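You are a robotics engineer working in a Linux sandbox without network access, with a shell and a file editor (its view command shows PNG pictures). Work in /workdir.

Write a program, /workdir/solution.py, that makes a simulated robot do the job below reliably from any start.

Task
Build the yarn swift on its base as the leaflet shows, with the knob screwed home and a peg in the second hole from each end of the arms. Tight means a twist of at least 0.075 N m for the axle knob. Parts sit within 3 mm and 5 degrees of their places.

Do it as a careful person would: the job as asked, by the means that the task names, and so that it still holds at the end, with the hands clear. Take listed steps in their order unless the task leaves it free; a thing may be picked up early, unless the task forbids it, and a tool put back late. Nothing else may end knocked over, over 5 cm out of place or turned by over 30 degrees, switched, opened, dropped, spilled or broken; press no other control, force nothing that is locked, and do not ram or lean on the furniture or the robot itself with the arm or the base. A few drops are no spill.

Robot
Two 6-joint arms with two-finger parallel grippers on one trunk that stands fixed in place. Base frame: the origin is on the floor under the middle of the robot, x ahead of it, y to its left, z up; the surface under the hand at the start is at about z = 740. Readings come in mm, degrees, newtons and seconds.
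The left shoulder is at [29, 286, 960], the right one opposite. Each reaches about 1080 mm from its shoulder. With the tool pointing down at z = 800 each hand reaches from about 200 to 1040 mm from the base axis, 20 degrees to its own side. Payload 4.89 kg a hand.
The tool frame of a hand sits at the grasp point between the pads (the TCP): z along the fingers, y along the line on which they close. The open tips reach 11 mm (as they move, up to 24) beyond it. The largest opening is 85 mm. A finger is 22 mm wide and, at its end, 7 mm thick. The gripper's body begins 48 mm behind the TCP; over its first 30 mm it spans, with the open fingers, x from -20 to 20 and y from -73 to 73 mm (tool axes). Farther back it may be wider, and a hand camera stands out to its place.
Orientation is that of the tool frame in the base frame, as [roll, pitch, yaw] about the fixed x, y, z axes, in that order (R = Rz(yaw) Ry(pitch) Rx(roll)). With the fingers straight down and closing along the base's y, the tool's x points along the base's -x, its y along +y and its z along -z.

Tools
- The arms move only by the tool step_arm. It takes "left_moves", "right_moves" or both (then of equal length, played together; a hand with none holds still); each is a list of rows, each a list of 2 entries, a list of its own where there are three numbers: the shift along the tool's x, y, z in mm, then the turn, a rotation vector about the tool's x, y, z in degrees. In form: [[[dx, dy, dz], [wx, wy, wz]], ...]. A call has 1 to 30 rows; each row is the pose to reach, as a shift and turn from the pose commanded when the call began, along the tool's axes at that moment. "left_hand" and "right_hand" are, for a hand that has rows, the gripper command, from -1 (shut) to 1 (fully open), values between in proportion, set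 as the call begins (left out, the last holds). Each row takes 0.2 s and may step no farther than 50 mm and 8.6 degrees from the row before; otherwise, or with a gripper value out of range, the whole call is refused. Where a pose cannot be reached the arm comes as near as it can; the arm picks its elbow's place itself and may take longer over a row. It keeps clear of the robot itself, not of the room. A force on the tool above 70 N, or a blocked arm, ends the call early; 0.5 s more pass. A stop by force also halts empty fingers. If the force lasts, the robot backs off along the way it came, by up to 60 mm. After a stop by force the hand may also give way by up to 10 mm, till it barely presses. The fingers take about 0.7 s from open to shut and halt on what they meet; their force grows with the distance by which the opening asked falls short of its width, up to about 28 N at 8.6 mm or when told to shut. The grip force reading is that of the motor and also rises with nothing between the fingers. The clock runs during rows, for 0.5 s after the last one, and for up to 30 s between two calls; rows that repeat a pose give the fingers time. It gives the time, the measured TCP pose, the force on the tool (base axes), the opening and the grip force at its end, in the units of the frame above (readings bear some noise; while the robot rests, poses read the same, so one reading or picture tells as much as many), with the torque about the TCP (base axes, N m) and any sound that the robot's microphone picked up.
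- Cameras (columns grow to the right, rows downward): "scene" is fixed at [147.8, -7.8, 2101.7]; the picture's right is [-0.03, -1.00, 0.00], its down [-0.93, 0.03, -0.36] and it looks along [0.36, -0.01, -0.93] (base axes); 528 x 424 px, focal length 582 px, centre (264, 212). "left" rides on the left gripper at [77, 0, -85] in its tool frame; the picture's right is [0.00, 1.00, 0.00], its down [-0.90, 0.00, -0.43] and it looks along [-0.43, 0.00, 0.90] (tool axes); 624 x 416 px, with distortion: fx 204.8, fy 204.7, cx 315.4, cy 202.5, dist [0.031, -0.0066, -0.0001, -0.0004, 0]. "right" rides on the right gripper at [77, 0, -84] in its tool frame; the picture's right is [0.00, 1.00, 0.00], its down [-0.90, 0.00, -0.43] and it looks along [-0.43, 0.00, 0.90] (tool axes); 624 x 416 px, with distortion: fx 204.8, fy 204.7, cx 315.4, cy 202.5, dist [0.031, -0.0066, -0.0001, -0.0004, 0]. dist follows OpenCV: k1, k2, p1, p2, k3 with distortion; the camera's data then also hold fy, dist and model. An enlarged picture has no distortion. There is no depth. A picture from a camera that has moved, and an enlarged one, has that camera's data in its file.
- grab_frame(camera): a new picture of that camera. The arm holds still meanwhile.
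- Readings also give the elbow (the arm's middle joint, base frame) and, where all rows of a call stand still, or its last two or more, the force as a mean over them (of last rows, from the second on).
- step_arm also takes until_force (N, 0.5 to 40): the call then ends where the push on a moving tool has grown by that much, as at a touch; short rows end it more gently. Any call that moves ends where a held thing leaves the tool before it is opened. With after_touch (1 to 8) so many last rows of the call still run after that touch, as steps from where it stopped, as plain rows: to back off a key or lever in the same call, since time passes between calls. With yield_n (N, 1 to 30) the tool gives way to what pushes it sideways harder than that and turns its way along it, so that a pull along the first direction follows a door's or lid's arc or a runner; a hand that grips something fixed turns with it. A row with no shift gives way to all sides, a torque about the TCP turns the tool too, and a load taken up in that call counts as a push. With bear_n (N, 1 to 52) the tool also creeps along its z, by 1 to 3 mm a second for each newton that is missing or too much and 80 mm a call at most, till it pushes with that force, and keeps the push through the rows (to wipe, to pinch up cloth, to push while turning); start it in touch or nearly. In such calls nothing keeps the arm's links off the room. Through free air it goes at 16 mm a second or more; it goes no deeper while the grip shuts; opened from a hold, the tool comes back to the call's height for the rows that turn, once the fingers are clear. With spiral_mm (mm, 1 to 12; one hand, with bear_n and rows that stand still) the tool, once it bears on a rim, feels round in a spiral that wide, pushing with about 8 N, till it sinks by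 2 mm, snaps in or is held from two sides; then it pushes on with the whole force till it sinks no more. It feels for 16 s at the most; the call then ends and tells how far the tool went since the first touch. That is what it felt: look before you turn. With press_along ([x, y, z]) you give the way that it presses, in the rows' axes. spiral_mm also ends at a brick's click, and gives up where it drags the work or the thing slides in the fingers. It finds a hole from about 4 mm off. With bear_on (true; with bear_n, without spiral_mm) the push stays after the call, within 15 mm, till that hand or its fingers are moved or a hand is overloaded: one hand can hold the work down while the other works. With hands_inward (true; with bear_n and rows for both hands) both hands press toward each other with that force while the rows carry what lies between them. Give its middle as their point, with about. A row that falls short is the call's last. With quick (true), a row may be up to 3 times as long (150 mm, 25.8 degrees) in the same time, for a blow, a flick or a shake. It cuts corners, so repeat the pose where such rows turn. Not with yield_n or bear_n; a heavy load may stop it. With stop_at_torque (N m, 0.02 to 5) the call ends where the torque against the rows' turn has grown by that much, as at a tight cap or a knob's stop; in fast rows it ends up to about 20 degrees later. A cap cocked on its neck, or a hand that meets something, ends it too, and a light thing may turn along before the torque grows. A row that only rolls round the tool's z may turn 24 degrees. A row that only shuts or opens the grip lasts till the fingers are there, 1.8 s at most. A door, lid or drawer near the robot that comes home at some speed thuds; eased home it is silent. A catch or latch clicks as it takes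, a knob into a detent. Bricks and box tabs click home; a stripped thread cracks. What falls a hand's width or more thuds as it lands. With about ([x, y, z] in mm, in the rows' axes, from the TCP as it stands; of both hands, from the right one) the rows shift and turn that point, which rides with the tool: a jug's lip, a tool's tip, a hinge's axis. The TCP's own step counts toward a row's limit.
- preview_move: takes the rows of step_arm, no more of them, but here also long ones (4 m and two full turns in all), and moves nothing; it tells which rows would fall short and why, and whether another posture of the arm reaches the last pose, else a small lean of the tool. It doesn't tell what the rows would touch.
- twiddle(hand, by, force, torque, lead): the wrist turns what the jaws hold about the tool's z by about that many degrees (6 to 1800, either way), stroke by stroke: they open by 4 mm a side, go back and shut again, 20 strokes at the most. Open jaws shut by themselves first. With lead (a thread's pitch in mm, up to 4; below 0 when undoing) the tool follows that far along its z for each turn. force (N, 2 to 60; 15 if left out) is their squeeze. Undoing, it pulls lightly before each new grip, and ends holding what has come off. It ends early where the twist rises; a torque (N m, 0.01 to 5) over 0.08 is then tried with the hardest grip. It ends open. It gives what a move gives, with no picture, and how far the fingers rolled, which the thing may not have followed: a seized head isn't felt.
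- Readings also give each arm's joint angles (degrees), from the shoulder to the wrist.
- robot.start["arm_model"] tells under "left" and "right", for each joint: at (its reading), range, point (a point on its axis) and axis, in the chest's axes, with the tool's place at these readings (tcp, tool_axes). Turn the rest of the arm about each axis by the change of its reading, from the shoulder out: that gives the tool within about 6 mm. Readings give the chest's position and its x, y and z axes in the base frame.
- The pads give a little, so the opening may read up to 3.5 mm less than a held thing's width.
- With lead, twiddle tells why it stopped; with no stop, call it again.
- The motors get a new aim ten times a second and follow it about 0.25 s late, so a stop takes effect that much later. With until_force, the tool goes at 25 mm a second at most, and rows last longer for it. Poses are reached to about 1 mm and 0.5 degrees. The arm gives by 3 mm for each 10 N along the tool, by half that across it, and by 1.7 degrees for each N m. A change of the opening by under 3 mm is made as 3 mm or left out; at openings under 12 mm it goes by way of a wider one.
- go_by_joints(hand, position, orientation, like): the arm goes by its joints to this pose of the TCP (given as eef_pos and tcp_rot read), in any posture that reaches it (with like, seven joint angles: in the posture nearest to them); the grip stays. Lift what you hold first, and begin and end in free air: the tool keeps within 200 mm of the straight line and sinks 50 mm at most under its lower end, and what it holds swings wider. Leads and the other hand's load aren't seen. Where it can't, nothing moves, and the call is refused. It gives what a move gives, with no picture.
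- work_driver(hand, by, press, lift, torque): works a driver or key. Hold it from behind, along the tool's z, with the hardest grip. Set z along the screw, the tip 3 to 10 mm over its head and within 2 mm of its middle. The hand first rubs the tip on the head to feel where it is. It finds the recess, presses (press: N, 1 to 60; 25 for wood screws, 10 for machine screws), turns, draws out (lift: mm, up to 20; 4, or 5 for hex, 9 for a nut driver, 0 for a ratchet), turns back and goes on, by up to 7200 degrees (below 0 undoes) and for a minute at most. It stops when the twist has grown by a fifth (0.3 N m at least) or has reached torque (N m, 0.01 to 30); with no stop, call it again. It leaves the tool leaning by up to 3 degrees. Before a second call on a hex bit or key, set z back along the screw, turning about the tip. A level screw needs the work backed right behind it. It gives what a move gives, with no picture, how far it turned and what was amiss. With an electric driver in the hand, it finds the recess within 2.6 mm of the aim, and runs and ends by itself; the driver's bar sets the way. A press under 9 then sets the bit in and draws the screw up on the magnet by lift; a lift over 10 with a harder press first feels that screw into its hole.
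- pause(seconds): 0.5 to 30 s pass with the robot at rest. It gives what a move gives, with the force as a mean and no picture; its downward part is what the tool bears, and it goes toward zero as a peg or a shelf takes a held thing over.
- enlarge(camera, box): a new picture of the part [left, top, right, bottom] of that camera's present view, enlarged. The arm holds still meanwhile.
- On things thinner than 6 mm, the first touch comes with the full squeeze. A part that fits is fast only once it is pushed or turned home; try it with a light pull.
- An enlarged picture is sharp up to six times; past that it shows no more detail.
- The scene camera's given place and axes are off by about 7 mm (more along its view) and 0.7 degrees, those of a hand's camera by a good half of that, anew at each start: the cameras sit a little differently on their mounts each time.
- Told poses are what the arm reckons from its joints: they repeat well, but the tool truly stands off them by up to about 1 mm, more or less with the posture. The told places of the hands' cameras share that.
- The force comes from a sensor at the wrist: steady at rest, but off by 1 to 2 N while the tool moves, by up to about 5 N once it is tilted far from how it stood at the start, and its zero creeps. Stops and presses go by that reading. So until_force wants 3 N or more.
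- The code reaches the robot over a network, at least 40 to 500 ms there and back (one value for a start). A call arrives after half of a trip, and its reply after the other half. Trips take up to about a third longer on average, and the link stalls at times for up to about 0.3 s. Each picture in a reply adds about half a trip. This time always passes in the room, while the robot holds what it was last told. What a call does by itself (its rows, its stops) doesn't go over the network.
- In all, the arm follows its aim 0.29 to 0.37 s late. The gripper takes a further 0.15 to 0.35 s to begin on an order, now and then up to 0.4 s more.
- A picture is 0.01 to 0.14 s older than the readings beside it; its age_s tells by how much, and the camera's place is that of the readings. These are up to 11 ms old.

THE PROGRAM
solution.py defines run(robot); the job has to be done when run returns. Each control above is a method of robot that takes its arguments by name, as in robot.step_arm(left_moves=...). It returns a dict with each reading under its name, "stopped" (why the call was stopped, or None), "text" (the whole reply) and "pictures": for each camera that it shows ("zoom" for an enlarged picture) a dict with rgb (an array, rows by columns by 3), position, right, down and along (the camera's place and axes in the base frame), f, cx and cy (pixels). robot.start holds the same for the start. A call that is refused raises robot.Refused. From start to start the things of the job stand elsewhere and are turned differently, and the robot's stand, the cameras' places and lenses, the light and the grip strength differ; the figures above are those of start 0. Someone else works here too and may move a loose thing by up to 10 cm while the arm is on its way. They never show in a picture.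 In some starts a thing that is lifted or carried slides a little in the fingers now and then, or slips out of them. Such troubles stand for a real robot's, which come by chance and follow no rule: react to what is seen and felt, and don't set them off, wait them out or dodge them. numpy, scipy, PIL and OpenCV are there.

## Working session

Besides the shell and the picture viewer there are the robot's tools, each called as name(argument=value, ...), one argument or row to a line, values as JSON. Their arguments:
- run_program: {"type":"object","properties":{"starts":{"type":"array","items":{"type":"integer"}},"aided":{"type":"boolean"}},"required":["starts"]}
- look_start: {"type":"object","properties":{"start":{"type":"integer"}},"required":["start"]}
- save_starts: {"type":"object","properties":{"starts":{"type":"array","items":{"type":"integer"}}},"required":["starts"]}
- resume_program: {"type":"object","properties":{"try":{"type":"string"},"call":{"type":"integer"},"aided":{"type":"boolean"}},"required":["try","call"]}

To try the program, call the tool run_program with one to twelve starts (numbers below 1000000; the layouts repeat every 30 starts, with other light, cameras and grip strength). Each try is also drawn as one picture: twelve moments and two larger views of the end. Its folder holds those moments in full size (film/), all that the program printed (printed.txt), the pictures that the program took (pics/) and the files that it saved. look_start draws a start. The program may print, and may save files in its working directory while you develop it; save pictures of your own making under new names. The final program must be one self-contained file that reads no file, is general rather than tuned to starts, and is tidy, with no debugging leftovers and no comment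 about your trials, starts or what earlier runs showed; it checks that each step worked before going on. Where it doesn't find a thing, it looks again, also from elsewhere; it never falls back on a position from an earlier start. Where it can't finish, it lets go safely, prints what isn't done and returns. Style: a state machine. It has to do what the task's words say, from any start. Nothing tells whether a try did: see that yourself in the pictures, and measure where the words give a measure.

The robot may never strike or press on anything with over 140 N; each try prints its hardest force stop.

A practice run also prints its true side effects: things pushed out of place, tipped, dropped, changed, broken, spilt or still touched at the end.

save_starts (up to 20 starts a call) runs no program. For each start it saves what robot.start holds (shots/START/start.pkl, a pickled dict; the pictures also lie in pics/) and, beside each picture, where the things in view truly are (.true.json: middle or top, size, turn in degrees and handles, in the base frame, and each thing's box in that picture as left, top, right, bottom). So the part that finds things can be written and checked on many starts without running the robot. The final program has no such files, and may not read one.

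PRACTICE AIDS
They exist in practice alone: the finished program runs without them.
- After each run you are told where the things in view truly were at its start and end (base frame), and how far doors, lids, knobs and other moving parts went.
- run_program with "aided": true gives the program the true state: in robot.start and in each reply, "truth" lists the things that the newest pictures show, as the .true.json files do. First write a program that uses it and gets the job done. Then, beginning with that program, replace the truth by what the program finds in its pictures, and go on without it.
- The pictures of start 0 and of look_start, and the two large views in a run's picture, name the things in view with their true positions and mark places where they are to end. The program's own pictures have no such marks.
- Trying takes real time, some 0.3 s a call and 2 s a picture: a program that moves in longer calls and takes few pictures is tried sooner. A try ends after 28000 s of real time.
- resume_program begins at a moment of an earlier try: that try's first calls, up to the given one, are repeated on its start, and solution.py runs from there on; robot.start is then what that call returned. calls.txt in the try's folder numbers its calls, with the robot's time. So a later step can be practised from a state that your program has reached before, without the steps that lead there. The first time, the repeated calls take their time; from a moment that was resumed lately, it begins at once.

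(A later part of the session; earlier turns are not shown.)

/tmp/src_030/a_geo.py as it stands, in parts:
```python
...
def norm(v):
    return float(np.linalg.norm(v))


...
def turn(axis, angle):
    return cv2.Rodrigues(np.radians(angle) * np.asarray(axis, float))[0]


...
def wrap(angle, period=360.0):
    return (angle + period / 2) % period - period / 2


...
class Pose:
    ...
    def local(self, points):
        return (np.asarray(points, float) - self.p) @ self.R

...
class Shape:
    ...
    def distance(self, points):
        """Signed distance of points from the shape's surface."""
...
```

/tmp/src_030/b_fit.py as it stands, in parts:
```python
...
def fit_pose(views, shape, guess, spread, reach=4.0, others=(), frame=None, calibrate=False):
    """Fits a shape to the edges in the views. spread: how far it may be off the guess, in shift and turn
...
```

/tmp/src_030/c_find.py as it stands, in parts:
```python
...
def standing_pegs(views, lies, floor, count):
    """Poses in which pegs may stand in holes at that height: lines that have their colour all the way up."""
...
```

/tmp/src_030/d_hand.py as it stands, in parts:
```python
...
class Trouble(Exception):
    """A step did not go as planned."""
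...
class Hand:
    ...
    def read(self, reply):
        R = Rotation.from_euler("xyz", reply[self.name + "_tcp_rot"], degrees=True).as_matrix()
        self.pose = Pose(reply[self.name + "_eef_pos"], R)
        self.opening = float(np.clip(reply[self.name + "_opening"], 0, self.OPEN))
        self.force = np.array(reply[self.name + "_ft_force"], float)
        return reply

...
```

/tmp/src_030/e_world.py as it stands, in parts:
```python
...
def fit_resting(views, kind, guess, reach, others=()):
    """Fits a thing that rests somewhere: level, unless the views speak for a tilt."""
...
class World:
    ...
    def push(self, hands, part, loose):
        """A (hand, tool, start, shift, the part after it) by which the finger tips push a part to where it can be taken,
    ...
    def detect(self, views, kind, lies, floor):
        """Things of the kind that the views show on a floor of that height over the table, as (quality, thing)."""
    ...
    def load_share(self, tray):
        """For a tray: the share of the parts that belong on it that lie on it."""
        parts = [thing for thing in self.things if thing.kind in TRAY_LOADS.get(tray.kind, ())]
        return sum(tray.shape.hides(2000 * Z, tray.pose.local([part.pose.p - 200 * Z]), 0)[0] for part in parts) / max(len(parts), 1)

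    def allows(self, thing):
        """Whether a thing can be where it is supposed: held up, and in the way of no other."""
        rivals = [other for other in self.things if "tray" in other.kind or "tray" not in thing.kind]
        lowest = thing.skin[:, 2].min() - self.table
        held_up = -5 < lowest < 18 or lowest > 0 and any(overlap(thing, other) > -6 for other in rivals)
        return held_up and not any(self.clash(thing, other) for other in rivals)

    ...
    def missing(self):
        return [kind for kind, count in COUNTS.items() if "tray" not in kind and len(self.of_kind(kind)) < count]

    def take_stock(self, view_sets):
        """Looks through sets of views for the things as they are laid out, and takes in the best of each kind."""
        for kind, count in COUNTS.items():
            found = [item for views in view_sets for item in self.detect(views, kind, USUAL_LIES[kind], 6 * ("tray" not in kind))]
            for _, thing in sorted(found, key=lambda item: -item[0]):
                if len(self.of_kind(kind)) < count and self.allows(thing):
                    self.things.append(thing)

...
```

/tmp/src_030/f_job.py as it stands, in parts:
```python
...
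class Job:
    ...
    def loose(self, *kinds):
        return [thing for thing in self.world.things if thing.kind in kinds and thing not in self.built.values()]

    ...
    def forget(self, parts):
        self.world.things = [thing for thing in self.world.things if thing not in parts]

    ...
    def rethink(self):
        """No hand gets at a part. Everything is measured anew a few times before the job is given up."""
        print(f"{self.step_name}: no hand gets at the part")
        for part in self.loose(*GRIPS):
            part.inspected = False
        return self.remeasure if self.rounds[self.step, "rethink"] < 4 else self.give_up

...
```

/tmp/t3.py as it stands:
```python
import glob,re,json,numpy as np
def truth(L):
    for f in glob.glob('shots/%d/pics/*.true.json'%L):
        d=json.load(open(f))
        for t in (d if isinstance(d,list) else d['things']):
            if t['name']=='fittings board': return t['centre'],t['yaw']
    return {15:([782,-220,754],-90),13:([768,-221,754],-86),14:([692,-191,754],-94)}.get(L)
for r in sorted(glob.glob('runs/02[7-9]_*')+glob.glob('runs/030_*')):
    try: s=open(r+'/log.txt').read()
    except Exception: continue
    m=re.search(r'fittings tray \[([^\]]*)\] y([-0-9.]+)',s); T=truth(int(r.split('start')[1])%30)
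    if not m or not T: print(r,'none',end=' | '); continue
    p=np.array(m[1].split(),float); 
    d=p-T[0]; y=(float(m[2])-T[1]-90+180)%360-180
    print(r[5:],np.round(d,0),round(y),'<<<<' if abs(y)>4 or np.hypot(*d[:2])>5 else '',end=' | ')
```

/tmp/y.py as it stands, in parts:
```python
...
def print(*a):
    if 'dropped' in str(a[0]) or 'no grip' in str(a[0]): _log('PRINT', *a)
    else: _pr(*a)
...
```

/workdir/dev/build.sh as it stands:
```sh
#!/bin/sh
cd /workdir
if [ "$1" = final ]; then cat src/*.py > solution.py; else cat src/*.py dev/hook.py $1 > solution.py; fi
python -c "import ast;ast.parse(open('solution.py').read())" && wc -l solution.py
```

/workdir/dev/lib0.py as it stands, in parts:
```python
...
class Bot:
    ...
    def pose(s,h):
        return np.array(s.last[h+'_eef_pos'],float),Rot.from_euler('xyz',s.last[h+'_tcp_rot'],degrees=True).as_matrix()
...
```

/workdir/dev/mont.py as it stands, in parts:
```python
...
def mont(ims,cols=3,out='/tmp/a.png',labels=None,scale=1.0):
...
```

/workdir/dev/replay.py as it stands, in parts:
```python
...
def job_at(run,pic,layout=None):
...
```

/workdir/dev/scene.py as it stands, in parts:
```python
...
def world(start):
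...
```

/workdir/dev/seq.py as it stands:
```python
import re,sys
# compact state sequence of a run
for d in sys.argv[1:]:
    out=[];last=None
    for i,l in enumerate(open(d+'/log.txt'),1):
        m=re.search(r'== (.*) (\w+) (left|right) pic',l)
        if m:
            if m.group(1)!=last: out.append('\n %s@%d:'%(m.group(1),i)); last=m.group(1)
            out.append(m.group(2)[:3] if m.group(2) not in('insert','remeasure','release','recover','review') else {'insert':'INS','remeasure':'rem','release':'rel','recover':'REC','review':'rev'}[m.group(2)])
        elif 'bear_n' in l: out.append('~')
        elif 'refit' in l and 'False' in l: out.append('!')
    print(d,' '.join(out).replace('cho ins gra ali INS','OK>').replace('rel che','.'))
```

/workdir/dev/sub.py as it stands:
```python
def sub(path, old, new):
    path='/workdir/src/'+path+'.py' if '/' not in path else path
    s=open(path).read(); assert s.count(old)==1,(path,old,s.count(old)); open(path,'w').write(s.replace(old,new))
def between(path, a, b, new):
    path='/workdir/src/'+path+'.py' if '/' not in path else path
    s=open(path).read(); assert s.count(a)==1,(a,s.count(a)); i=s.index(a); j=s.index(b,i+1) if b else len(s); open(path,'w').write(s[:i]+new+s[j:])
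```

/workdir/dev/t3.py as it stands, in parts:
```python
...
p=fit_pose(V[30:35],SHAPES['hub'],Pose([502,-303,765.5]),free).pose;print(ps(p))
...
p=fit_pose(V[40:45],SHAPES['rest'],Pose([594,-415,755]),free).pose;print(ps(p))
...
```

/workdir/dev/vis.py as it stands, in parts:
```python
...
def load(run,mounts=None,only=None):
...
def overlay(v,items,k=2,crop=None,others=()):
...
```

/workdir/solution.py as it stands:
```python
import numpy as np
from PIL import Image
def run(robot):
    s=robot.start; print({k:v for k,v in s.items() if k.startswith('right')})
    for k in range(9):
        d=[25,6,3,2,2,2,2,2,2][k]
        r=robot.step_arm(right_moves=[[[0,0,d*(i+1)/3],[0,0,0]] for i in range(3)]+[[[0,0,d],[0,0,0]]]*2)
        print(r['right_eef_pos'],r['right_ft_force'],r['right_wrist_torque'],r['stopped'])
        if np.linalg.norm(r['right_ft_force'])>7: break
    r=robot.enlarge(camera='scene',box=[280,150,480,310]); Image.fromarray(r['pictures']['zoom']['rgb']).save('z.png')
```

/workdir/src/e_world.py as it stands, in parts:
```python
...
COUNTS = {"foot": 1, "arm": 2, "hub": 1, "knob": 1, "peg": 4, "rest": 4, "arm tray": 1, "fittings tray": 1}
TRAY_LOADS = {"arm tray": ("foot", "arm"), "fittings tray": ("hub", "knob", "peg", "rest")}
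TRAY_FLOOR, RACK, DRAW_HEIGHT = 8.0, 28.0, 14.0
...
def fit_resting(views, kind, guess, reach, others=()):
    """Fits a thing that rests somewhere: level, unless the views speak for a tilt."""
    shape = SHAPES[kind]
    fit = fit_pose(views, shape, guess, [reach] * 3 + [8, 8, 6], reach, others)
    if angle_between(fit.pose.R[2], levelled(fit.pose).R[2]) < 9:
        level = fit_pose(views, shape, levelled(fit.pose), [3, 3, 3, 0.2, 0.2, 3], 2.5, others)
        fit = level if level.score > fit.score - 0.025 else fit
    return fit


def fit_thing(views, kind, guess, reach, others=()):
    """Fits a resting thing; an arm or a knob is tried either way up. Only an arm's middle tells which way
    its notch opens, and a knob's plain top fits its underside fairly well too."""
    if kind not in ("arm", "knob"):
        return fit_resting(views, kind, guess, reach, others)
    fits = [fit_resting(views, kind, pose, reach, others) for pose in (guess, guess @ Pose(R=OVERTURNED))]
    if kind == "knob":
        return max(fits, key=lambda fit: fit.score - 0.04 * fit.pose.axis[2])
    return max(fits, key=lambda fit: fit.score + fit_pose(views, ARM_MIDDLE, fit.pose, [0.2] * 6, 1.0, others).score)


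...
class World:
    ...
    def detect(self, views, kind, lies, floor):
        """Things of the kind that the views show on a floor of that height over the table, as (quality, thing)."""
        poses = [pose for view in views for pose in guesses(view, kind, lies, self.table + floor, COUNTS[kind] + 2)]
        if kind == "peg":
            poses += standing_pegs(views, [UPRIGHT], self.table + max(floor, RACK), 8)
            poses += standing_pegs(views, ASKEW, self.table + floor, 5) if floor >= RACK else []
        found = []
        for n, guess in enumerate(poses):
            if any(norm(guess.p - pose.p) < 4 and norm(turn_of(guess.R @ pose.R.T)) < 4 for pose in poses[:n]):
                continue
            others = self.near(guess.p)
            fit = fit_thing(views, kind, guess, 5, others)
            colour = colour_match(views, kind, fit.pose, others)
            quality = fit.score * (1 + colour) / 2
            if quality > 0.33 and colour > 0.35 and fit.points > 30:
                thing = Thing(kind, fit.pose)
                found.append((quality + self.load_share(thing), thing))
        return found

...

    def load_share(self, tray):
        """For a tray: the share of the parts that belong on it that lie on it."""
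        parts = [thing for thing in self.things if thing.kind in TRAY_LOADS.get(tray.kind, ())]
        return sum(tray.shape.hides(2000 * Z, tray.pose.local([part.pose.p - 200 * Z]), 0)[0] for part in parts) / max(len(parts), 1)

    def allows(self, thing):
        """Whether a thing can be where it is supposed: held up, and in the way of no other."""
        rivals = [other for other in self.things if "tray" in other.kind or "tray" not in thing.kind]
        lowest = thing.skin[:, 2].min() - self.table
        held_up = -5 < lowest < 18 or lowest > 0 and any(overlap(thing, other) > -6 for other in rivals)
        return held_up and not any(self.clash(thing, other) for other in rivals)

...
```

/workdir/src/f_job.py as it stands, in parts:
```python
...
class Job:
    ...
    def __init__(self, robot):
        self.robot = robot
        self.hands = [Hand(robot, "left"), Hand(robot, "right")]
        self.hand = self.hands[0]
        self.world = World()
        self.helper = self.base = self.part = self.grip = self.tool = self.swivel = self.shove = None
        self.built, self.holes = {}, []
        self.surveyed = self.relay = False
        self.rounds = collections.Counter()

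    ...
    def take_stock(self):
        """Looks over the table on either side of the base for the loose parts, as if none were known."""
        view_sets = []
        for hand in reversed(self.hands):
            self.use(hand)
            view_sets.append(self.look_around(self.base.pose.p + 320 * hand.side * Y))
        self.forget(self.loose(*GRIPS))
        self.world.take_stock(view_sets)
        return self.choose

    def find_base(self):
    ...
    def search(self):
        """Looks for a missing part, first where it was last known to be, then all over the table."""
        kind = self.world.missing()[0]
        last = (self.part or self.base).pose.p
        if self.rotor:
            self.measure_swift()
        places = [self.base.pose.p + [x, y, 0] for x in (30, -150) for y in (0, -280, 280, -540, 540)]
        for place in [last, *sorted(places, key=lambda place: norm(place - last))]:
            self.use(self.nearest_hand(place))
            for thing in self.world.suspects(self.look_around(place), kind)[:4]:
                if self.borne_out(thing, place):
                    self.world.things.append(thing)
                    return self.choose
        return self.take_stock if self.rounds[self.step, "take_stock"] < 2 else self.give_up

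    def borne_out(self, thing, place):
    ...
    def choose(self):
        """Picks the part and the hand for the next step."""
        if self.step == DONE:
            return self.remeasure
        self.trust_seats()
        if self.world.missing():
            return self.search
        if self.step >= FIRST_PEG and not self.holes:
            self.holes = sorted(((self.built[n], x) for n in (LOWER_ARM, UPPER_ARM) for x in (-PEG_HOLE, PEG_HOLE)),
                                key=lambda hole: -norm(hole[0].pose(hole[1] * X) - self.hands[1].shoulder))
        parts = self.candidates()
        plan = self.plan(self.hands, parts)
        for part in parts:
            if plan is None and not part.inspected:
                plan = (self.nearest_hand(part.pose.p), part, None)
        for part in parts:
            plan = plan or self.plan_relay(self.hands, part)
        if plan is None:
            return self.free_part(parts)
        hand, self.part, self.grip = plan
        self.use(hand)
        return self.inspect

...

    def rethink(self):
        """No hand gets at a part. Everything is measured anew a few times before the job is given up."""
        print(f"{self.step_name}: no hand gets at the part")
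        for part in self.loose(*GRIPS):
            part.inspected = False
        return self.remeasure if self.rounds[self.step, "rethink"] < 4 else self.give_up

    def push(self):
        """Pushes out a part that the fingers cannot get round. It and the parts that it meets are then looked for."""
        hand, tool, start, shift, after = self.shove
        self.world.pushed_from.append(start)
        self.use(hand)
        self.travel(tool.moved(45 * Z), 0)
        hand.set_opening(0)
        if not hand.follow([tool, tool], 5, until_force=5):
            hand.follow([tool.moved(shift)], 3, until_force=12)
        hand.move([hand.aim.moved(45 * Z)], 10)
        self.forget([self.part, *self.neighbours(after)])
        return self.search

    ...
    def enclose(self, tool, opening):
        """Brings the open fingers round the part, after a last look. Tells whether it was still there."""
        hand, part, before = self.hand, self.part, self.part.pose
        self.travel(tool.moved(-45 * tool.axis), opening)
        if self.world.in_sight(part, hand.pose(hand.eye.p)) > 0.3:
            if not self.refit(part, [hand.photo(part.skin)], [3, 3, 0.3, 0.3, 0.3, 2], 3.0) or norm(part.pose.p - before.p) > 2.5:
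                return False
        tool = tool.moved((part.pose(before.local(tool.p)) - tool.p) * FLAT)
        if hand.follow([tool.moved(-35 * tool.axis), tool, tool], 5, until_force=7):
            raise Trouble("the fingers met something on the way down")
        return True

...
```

```bash
cd /workdir && cat > /tmp/e.py <<'EOF'
exec(open('dev/sub.py').read())
sub('e_world','''    shape = SHAPES[kind]
    fit = fit_pose(views, shape, guess, [reach] * 3 + [8, 8, 6], reach, others)
''','''    shape = SHAPES[kind]
    if "tray" in kind:
        return fit_pose(views, shape, guess, [reach, reach, 2, 0.2, 0.2, 3], reach, others)
    fit = fit_pose(views, shape, guess, [reach] * 3 + [8, 8, 6], reach, others)
''')
sub('e_world','''            poses += standing_pegs(views, ASKEW, self.table + floor, 5) if floor >= RACK else []
''','''            poses += standing_pegs(views, ASKEW, self.table + floor, 5) if floor >= RACK else []
        if kind == "fittings tray":
            poses += [pose @ Pose(R=turn(Z, 180)) for pose in poses]
''')
between('e_world','    def load_share(self, tray):','    def allows(','''    def load_share(self, tray):
        """For a tray: the share of the parts that belong on it that lie on it or, as pegs, stand in its rack."""
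        feet = [part.pose(-39 * Z) if part.kind == "peg" else part.pose.p * FLAT + tray.pose.p * Z
                for part in self.things if part.kind in TRAY_LOADS.get(tray.kind, ())]
        return float(np.mean(tray.shape.distance(tray.pose.local(feet)) < 6)) if feet else 0.0

''')
sub('f_job','self.surveyed = self.relay = False','self.surveyed = self.stocked = self.relay = False')
sub('f_job','''        self.world.take_stock(view_sets)
''','''        self.world.take_stock(view_sets)
        self.stocked = True
''')
sub('f_job','''        return self.take_stock if self.rounds[self.step, "take_stock"] < 2 else self.give_up
''','''        self.rounds[self.step, "not found"] += 1
        return self.take_stock if self.rounds[self.step, "not found"] < 3 else self.give_up
''')
sub('f_job','''        if self.world.missing():
            return self.search
''','''        if not self.stocked:
            return self.take_stock
        if self.world.missing():
            return self.search
''')
between('f_job','    def rethink(self):','    def push(self):','''    def rethink(self):
        """No hand gets at a part. Things are measured anew, and at last the trays are left to touch, before it is given up."""
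        print(f"{self.step_name}: no hand gets at the part")
        tries = self.rounds[self.step, "rethink"]
        for part in self.loose(*GRIPS):
            part.inspected = False
        self.stocked = tries != 2
        if tries == 3:
            self.forget(self.loose(*TRAY_LOADS))
        return self.remeasure if tries < 5 else self.give_up

''')
sub('f_job','''            raise Trouble("the fingers met something on the way down")
''','''            self.stocked = False
            raise Trouble("the fingers met something on the way down")
''')
EOF
python /tmp/e.py; cat > /tmp/t4.py <<'EOF'
for f in ('vis','scene','replay'): exec(open('dev/%s.py'%f).read())
import json; cv2.setNumThreads(1)
def truth(L,name):
    for f in glob.glob('shots/%d/pics/*.true.json'%L):
        d=json.load(open(f))
        for t in (d if isinstance(d,list) else d['things']):
            if t['name']==name: return t['centre'],t['yaw']
    return {15:([782,-220,754],-90),13:([768,-221,754],-86),14:([692,-191,754],-94)}.get(L) if name[0]=='f' else {13:((805,433,746),-85)}.get(L)
runs=sorted(os.path.basename(r) for r in glob.glob('runs/02[7-9]_*')+glob.glob('runs/030_*')) if (os:=__import__('os')) else 0
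for run in runs[int(sys.argv[1])::2]:
    S=pickle.load(open('runs/%s/shots.pkl'%run,'rb'))
    idx=[i for i,s in enumerate(S) if 'take_stock' in s['tag']][:4]
    V,_=load(run,only=idx); J=job_at(run,idx[-1]+1); W=J.world
    W.things=[t for t in W.things if 'tray' not in t.kind]; out=run
    for kind,name in (('arm tray','arm board'),('fittings tray','fittings board')):
        T=truth(int(run.split('start')[1])%30,name)
        found=[it for vs in (idx[:2],idx[2:]) for it in W.detect([V[i] for i in vs],kind,USUAL_LIES[kind],0)]
        found=[f for f in sorted(found,key=lambda f:-f[0]) if W.allows(f[1])]
        ok=lambda t: T and norm((t.pose.p-T[0])[:2])<5 and abs(wrap(t.pose.yaw-T[1]-90,180 if kind[0]=='a' else 360))<3
        good=max([q for q,t in found if ok(t)],default=0); bad=max([q for q,t in found if not ok(t)],default=0)
        out+=' %s %.2f/%.2f%s'%(kind[0],good,bad,' <<<' if good<bad+0.1 else '')
        if found: W.things.append(found[0][1])
    print(out,flush=True)
EOF
(python /tmp/t4.py 0 > /tmp/o0.txt 2>&1 & python /tmp/t4.py 1 > /tmp/o1.txt 2>&1; wait); cat /tmp/o0.txt /tmp/o1.txt | sort | paste - -
```

```text
027_start121 a 1.75/1.60 f 1.72/1.16	027_start122 a 1.46/1.57 <<< f 1.71/1.10
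027_start123 a 1.37/1.35 <<< f 1.64/1.16	027_start124 a 1.73/1.61 f 1.69/1.28
027_start125 a 1.68/1.55 f 1.70/1.17	027_start127 a 0.00/1.68 <<< f 1.66/1.11
027_start128 a 1.68/1.64 <<< f 1.68/1.16	027_start129 a 1.65/1.56 <<< f 1.65/1.20
027_start130 a 1.67/1.61 <<< f 1.65/1.21	027_start131 a 1.71/1.50 f 1.73/1.19
027_start133 a 1.70/1.35 f 1.60/1.12	027_start137 a 1.74/1.62 f 1.65/1.10
028_start150 a 1.74/1.65 <<< f 1.67/1.17	028_start151 a 1.71/1.66 <<< f 1.63/1.09
028_start152 a 1.71/1.50 f 1.66/1.09	028_start153 a 1.35/1.24 f 1.51/1.07
028_start154 a 1.73/1.60 f 1.68/1.09	028_start156 a 1.69/1.60 <<< f 1.55/1.03
028_start157 a 1.60/1.66 <<< f 1.67/1.11	028_start159 a 1.70/1.58 f 1.65/1.22
028_start162 a 1.69/1.52 f 1.67/1.25	028_start163 a 1.69/0.70 f 1.71/1.21
028_start165 a 1.68/1.57 f 1.59/1.06	028_start166 a 1.69/1.61 <<< f 1.71/1.24
029_start181 a 1.74/1.54 f 1.70/1.14	029_start183 a 1.36/1.35 <<< f 1.59/1.15
029_start184 a 1.71/1.58 f 1.68/1.10	029_start186 a 1.69/1.56 f 1.53/1.01
029_start187 a 1.59/1.63 <<< f 1.74/1.16	029_start189 a 1.68/1.58 f 1.67/1.18
029_start190 a 1.73/1.56 f 1.74/1.26	029_start192 a 1.73/1.57 f 1.67/1.24
029_start193 a 1.68/1.51 f 1.61/1.11	029_start195 a 1.72/1.56 f 1.61/1.43
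029_start196 a 1.70/1.66 <<< f 1.72/1.24	029_start198 a 1.65/1.53 f 1.56/1.28
030_start211 a 1.70/1.65 <<< f 1.57/1.43	030_start213 a 1.42/1.35 <<< f 1.56/1.11
030_start214 a 1.66/1.57 <<< f 1.75/1.40	030_start216 a 1.68/1.54 f 1.58/1.00
030_start217 a 0.00/1.63 <<< f 1.59/1.46	030_start220 a 0.00/1.61 <<< f 1.66/1.19
030_start222 a 1.69/1.52 f 1.66/1.20	030_start223 a 1.69/1.58 f 1.70/1.47
030_start225 a 1.69/1.53 f 1.61/1.09	030_start226 a 1.65/1.61 <<< f 1.69/1.24
030_start228 a 1.69/1.61 <<< f 1.54/0.98	030_start229 a 1.74/1.56 f 1.69/1.12
```

```bash
cd /workdir && sed "s/fittings board/arm board/; s/fittings tray/arm tray/; s/    return {15:.*/    return {13:([805,433,746],-85)}.get(L)/; s/(float(m\[2\])-T\[1\]-90+180)%360-180/(float(m[2])-T[1]-90+90)%180-90/" /tmp/t3.py > /tmp/t5.py; python /tmp/t5.py | tr '|' '\n' | grep "<<<\|none"; cat > /tmp/t6.py <<'EOF'
for f in ('vis','scene','replay'): exec(open('dev/%s.py'%f).read())
ims=[]
for run in ('030_start217','030_start220','027_start122'):
    S=pickle.load(open('runs/%s/shots.pkl'%run,'rb'))
    idx=[i for i,s in enumerate(S) if 'take_stock' in s['tag']][:4]
    V,_=load(run,only=idx); J=job_at(run,idx[-1]+1); W=J.world
    W.things=[t for t in W.things if 'tray' not in t.kind]
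    found=W.detect([V[i] for i in idx[2:]],'arm tray',USUAL_LIES['arm tray'],0); found.sort(key=lambda f:-f[0])
    print(run,[(round(q,2),t.pose.p.round(),round(t.pose.yaw)) for q,t in found])
    ims+=[overlay(V[i],[(SHAPES['arm tray'],found[0][1].pose)],1) for i in idx[2:]]
mont(ims,2)
EOF
python /tmp/t6.py
```

```text
 027_start127 [-6. -1.  4.] 0 <<<< 
 030_start217 [-7.  2.  3.] 0 <<<< 
030_start217 [(1.63, array([648., 292., 749.]), 0), (1.49, array([775., 292., 748.]), -180)]
030_start220 [(1.61, array([790., 275., 749.]), -1), (1.61, array([790., 275., 749.]), 179), (1.47, array([863., 273., 749.]), 179), (1.47, array([880., 273., 749.]), 179), (1.43, array([927., 272., 749.]), -1)]
027_start122 [(1.57, array([813., 249., 748.]), 175), (1.54, array([894., 242., 748.]), 175), (1.46, array([769., 250., 748.]), 177), (1.4, array([814., 242., 748.]), 176)]
```

View /tmp/a.png

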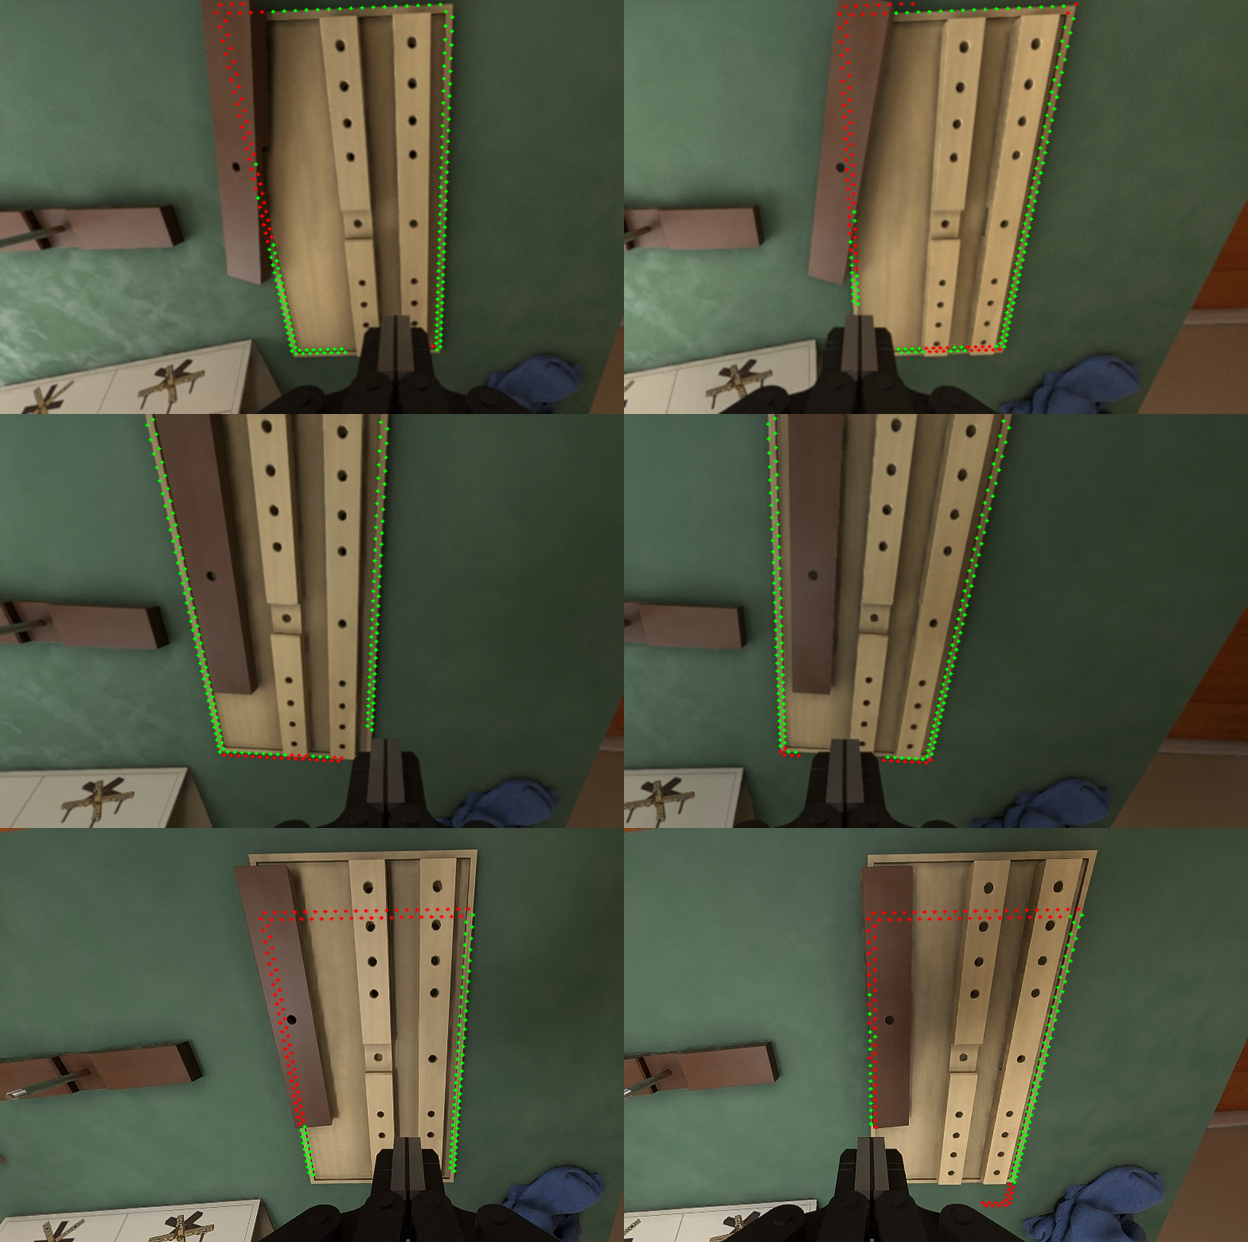

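```bash
cd /workdir && cat > /tmp/e.py <<'EOF'
exec(open('dev/sub.py').read())
sub('e_world','''    if "tray" in kind:
        return fit_pose(views, shape, guess, [reach, reach, 2, 0.2, 0.2, 3], reach, others)
''','')
sub('e_world','''    if kind not in ("arm", "knob"):
        return fit_resting(views, kind, guess, reach, others)
''','''    if "tray" in kind:
        # The two edges of a rim are easily taken for each other.
        spread, inner = [reach, reach, 2, 0.2, 0.2, 3], [(0, 0, 0), (6, 0, 0), (-6, 0, 0), (0, 6, 0), (0, -6, 0)]
        first = fit_pose(views, SHAPES[kind], guess, spread, 2 * reach, others).pose
        return max((fit_pose(views, SHAPES[kind], first @ Pose(shift), spread, 3, others) for shift in inner), key=lambda fit: fit.score)
    if kind not in ("arm", "knob"):
        return fit_resting(views, kind, guess, reach, others)
''')
EOF
python /tmp/e.py; (python /tmp/t4.py 0 > /tmp/o0.txt 2>&1 & python /tmp/t4.py 1 > /tmp/o1.txt 2>&1; wait); cat /tmp/o0.txt /tmp/o1.txt | sort | cut -c5- | paste - - -
```

```text
start121 a 1.75/1.60 f 1.72/1.16	start122 a 1.76/1.57 f 1.71/1.14	start123 a 1.37/1.39 <<< f 1.64/1.16
start124 a 1.73/1.61 f 1.69/1.11	start125 a 1.68/1.55 f 1.70/1.17	start127 a 1.73/1.59 f 1.66/1.11
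start128 a 1.68/1.61 <<< f 1.69/1.16	start129 a 1.65/1.56 <<< f 1.66/1.20	start130 a 1.72/1.61 f 1.65/1.21
start131 a 1.71/1.50 f 1.73/1.19	start133 a 1.70/1.59 f 1.60/1.13	start137 a 1.74/1.62 f 1.65/1.10
start150 a 1.75/1.66 <<< f 1.67/1.17	start151 a 1.71/1.67 <<< f 1.62/1.09	start152 a 1.71/1.51 f 1.66/1.10
start153 a 1.35/1.34 <<< f 1.51/1.07	start154 a 1.73/1.60 f 1.68/1.09	start156 a 1.69/1.53 f 1.55/1.03
start157 a 1.70/1.54 f 1.67/1.13	start159 a 1.71/1.58 f 1.65/1.22	start162 a 1.69/1.52 f 1.67/1.25
start163 a 1.69/1.52 f 1.71/1.21	start165 a 1.68/1.57 f 1.59/1.06	start166 a 1.69/1.62 <<< f 1.71/1.24
start181 a 1.74/1.56 f 1.70/1.14	start183 a 1.36/1.38 <<< f 1.59/1.15	start184 a 1.71/1.59 f 1.68/1.10
start186 a 1.69/1.56 f 1.53/1.01	start187 a 1.69/1.55 f 1.74/1.17	start189 a 1.68/1.58 <<< f 1.67/1.19
start190 a 1.73/1.56 f 1.74/1.26	start192 a 1.73/1.57 f 1.68/1.24	start193 a 1.68/1.51 f 1.61/1.12
start195 a 1.72/1.56 f 1.62/1.09	start196 a 1.71/1.66 <<< f 1.72/1.24	start198 a 1.65/1.53 f 1.56/1.05
start211 a 1.70/1.65 <<< f 1.57/1.05	start213 a 1.42/1.39 <<< f 1.56/1.11	start214 a 1.66/1.58 <<< f 1.75/1.15
start216 a 1.68/1.54 f 1.58/1.04	start217 a 1.67/1.53 f 1.59/1.06	start220 a 1.66/1.48 f 1.66/1.19
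start222 a 1.69/1.53 f 1.66/1.19	start223 a 1.69/1.60 <<< f 1.70/1.16	start225 a 1.69/1.54 f 1.61/1.11
start226 a 1.65/1.62 <<< f 1.69/1.24	start228 a 1.69/1.57 f 1.54/0.99	start229 a 1.74/1.55 f 1.69/1.12
```

```bash
cd /workdir && cat > /tmp/e.py <<'EOF'
exec(open('dev/sub.py').read())
sub('e_world','''{"arm tray": ("foot", "arm"), ''','''{"arm tray": ("arm",), ''')
sub('e_world','''        spread, inner = [reach, reach, 2, 0.2, 0.2, 3], [(0, 0, 0), (6, 0, 0), (-6, 0, 0), (0, 6, 0), (0, -6, 0)]
        first = fit_pose(views, SHAPES[kind], guess, spread, 2 * reach, others).pose
        return max((fit_pose(views, SHAPES[kind], first @ Pose(shift), spread, 3, others) for shift in inner), key=lambda fit: fit.score)
''','''        spread = [reach, reach, 2, 0.2, 0.2, 3]
        first = fit_pose(views, SHAPES[kind], guess, spread, 2 * reach, others).pose
        fits = [fit_pose(views, SHAPES[kind], first @ Pose(6 * way), spread, 3, others) for way in (0 * X, X, -X, Y, -Y)]
        return max(fits, key=lambda fit: fit.score)
''')
EOF
python /tmp/e.py; sed -i 's/^for run in runs\[int(sys.argv\[1\])::2\]:/for run in [r for r in runs if int(r.split("start")[1])%30 in (3,7,16)][int(sys.argv[1])::2]:/' /tmp/t4.py; (python /tmp/t4.py 0 > /tmp/o0.txt 2>&1 & python /tmp/t4.py 1 > /tmp/o1.txt 2>&1; wait); cat /tmp/o0.txt /tmp/o1.txt | sort | cut -c5- | paste - - -; python dev/seq.py runs/030_start2{11,13,14,17,20,22,26,28,29} | grep -v "OK> \. $" | cut -c1-250
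```

```text
start123 a 1.70/1.57 f 1.64/1.16	start127 a 1.73/1.59 f 1.66/1.11	start153 a 1.69/1.57 f 1.51/1.07
start157 a 1.70/1.54 f 1.67/1.13	start166 a 1.69/1.62 <<< f 1.71/1.24	start183 a 1.69/1.52 f 1.59/1.15
start187 a 1.69/1.55 f 1.74/1.17	start196 a 1.71/1.66 <<< f 1.72/1.24	start213 a 1.75/1.63 f 1.56/1.11
start217 a 1.67/1.53 f 1.59/1.06	start226 a 1.65/1.62 <<< f 1.69/1.24	
runs/030_start211 
 upper arm@60: OK> ~ . 
 knob@80: cho ins gra ali REC sea OK> scr ~ . 
 last look@307: cho rem rev
runs/030_start213 
 knob@106: cho ins gra ali REC sea cho ins gra set cho ins gra set OK> scr ~ . 
 last look@353: cho rem rev !
runs/030_start214 
 knob@78: cho ins gra ali REC sea OK> scr ~ . 
 last look@294: cho rem rev
runs/030_start217 
 upper arm@60: OK> ~ . 
 knob@80: cho ins gra ali REC sea cho ins gra set cho ins gra set OK> scr ~ . 
 last look@408: cho rem rev
runs/030_start220 
 upper arm@60: OK> ~ . 
 knob@80: cho ins gra ali REC sea OK> scr ~ . 
 last look@358: cho rem rev tur rem rev
runs/030_start222 
 cross foot@1: sur tak OK> ~ . 
 knob@80: cho ins gra ali REC sea OK> scr ~ . 
 last look@321: cho rem rev tur rem rev tur rem rev
runs/030_start226 
 upper arm@60: OK> ~ . 
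 knob@80: cho ins gra ali REC sea OK> scr ~ . 
 last look@355: cho rem rev
runs/030_start228 
 upper arm@60: OK> ~ . 
 knob@80: cho ins gra ali REC sea OK> scr ~ . 
 last look@444: cho rem rev tur rem rev
runs/030_start229 
 upper arm@60: OK> ~ . 
 knob@80: cho ins gra ali REC sea cho ins gra ! ins ! sea OK> scr ~ . 
 last look@398: cho rem rev
```

```bash
cd /workdir && dev/build.sh && unset STEPS; (LIMIT=500 python dev/mock.py 13 1 > /tmp/m1.txt 2>&1 & LIMIT=500 python dev/mock.py 6 1 > /tmp/m2.txt 2>&1; wait); tail -n 2 /tmp/m1.txt /tmp/m2.txt; grep -c BUG /tmp/mock/log_13_1.txt /tmp/mock/log_6_1.txt; rm -rf /tmp/src_032; cp -r src /tmp/src_032
```

```text
2017 solution.py
==> /tmp/m1.txt <==
The yarn swift is built.
13 1 cpu 87 collisions 0 unreachable 0 set_down 1 turn 1 hand_over 0 push 0

==> /tmp/m2.txt <==
The yarn swift is built.
6 1 cpu 86 collisions 0 unreachable 0 set_down 0 turn 1 hand_over 0 push 0
/tmp/mock/log_13_1.txt:0
/tmp/mock/log_6_1.txt:0
```

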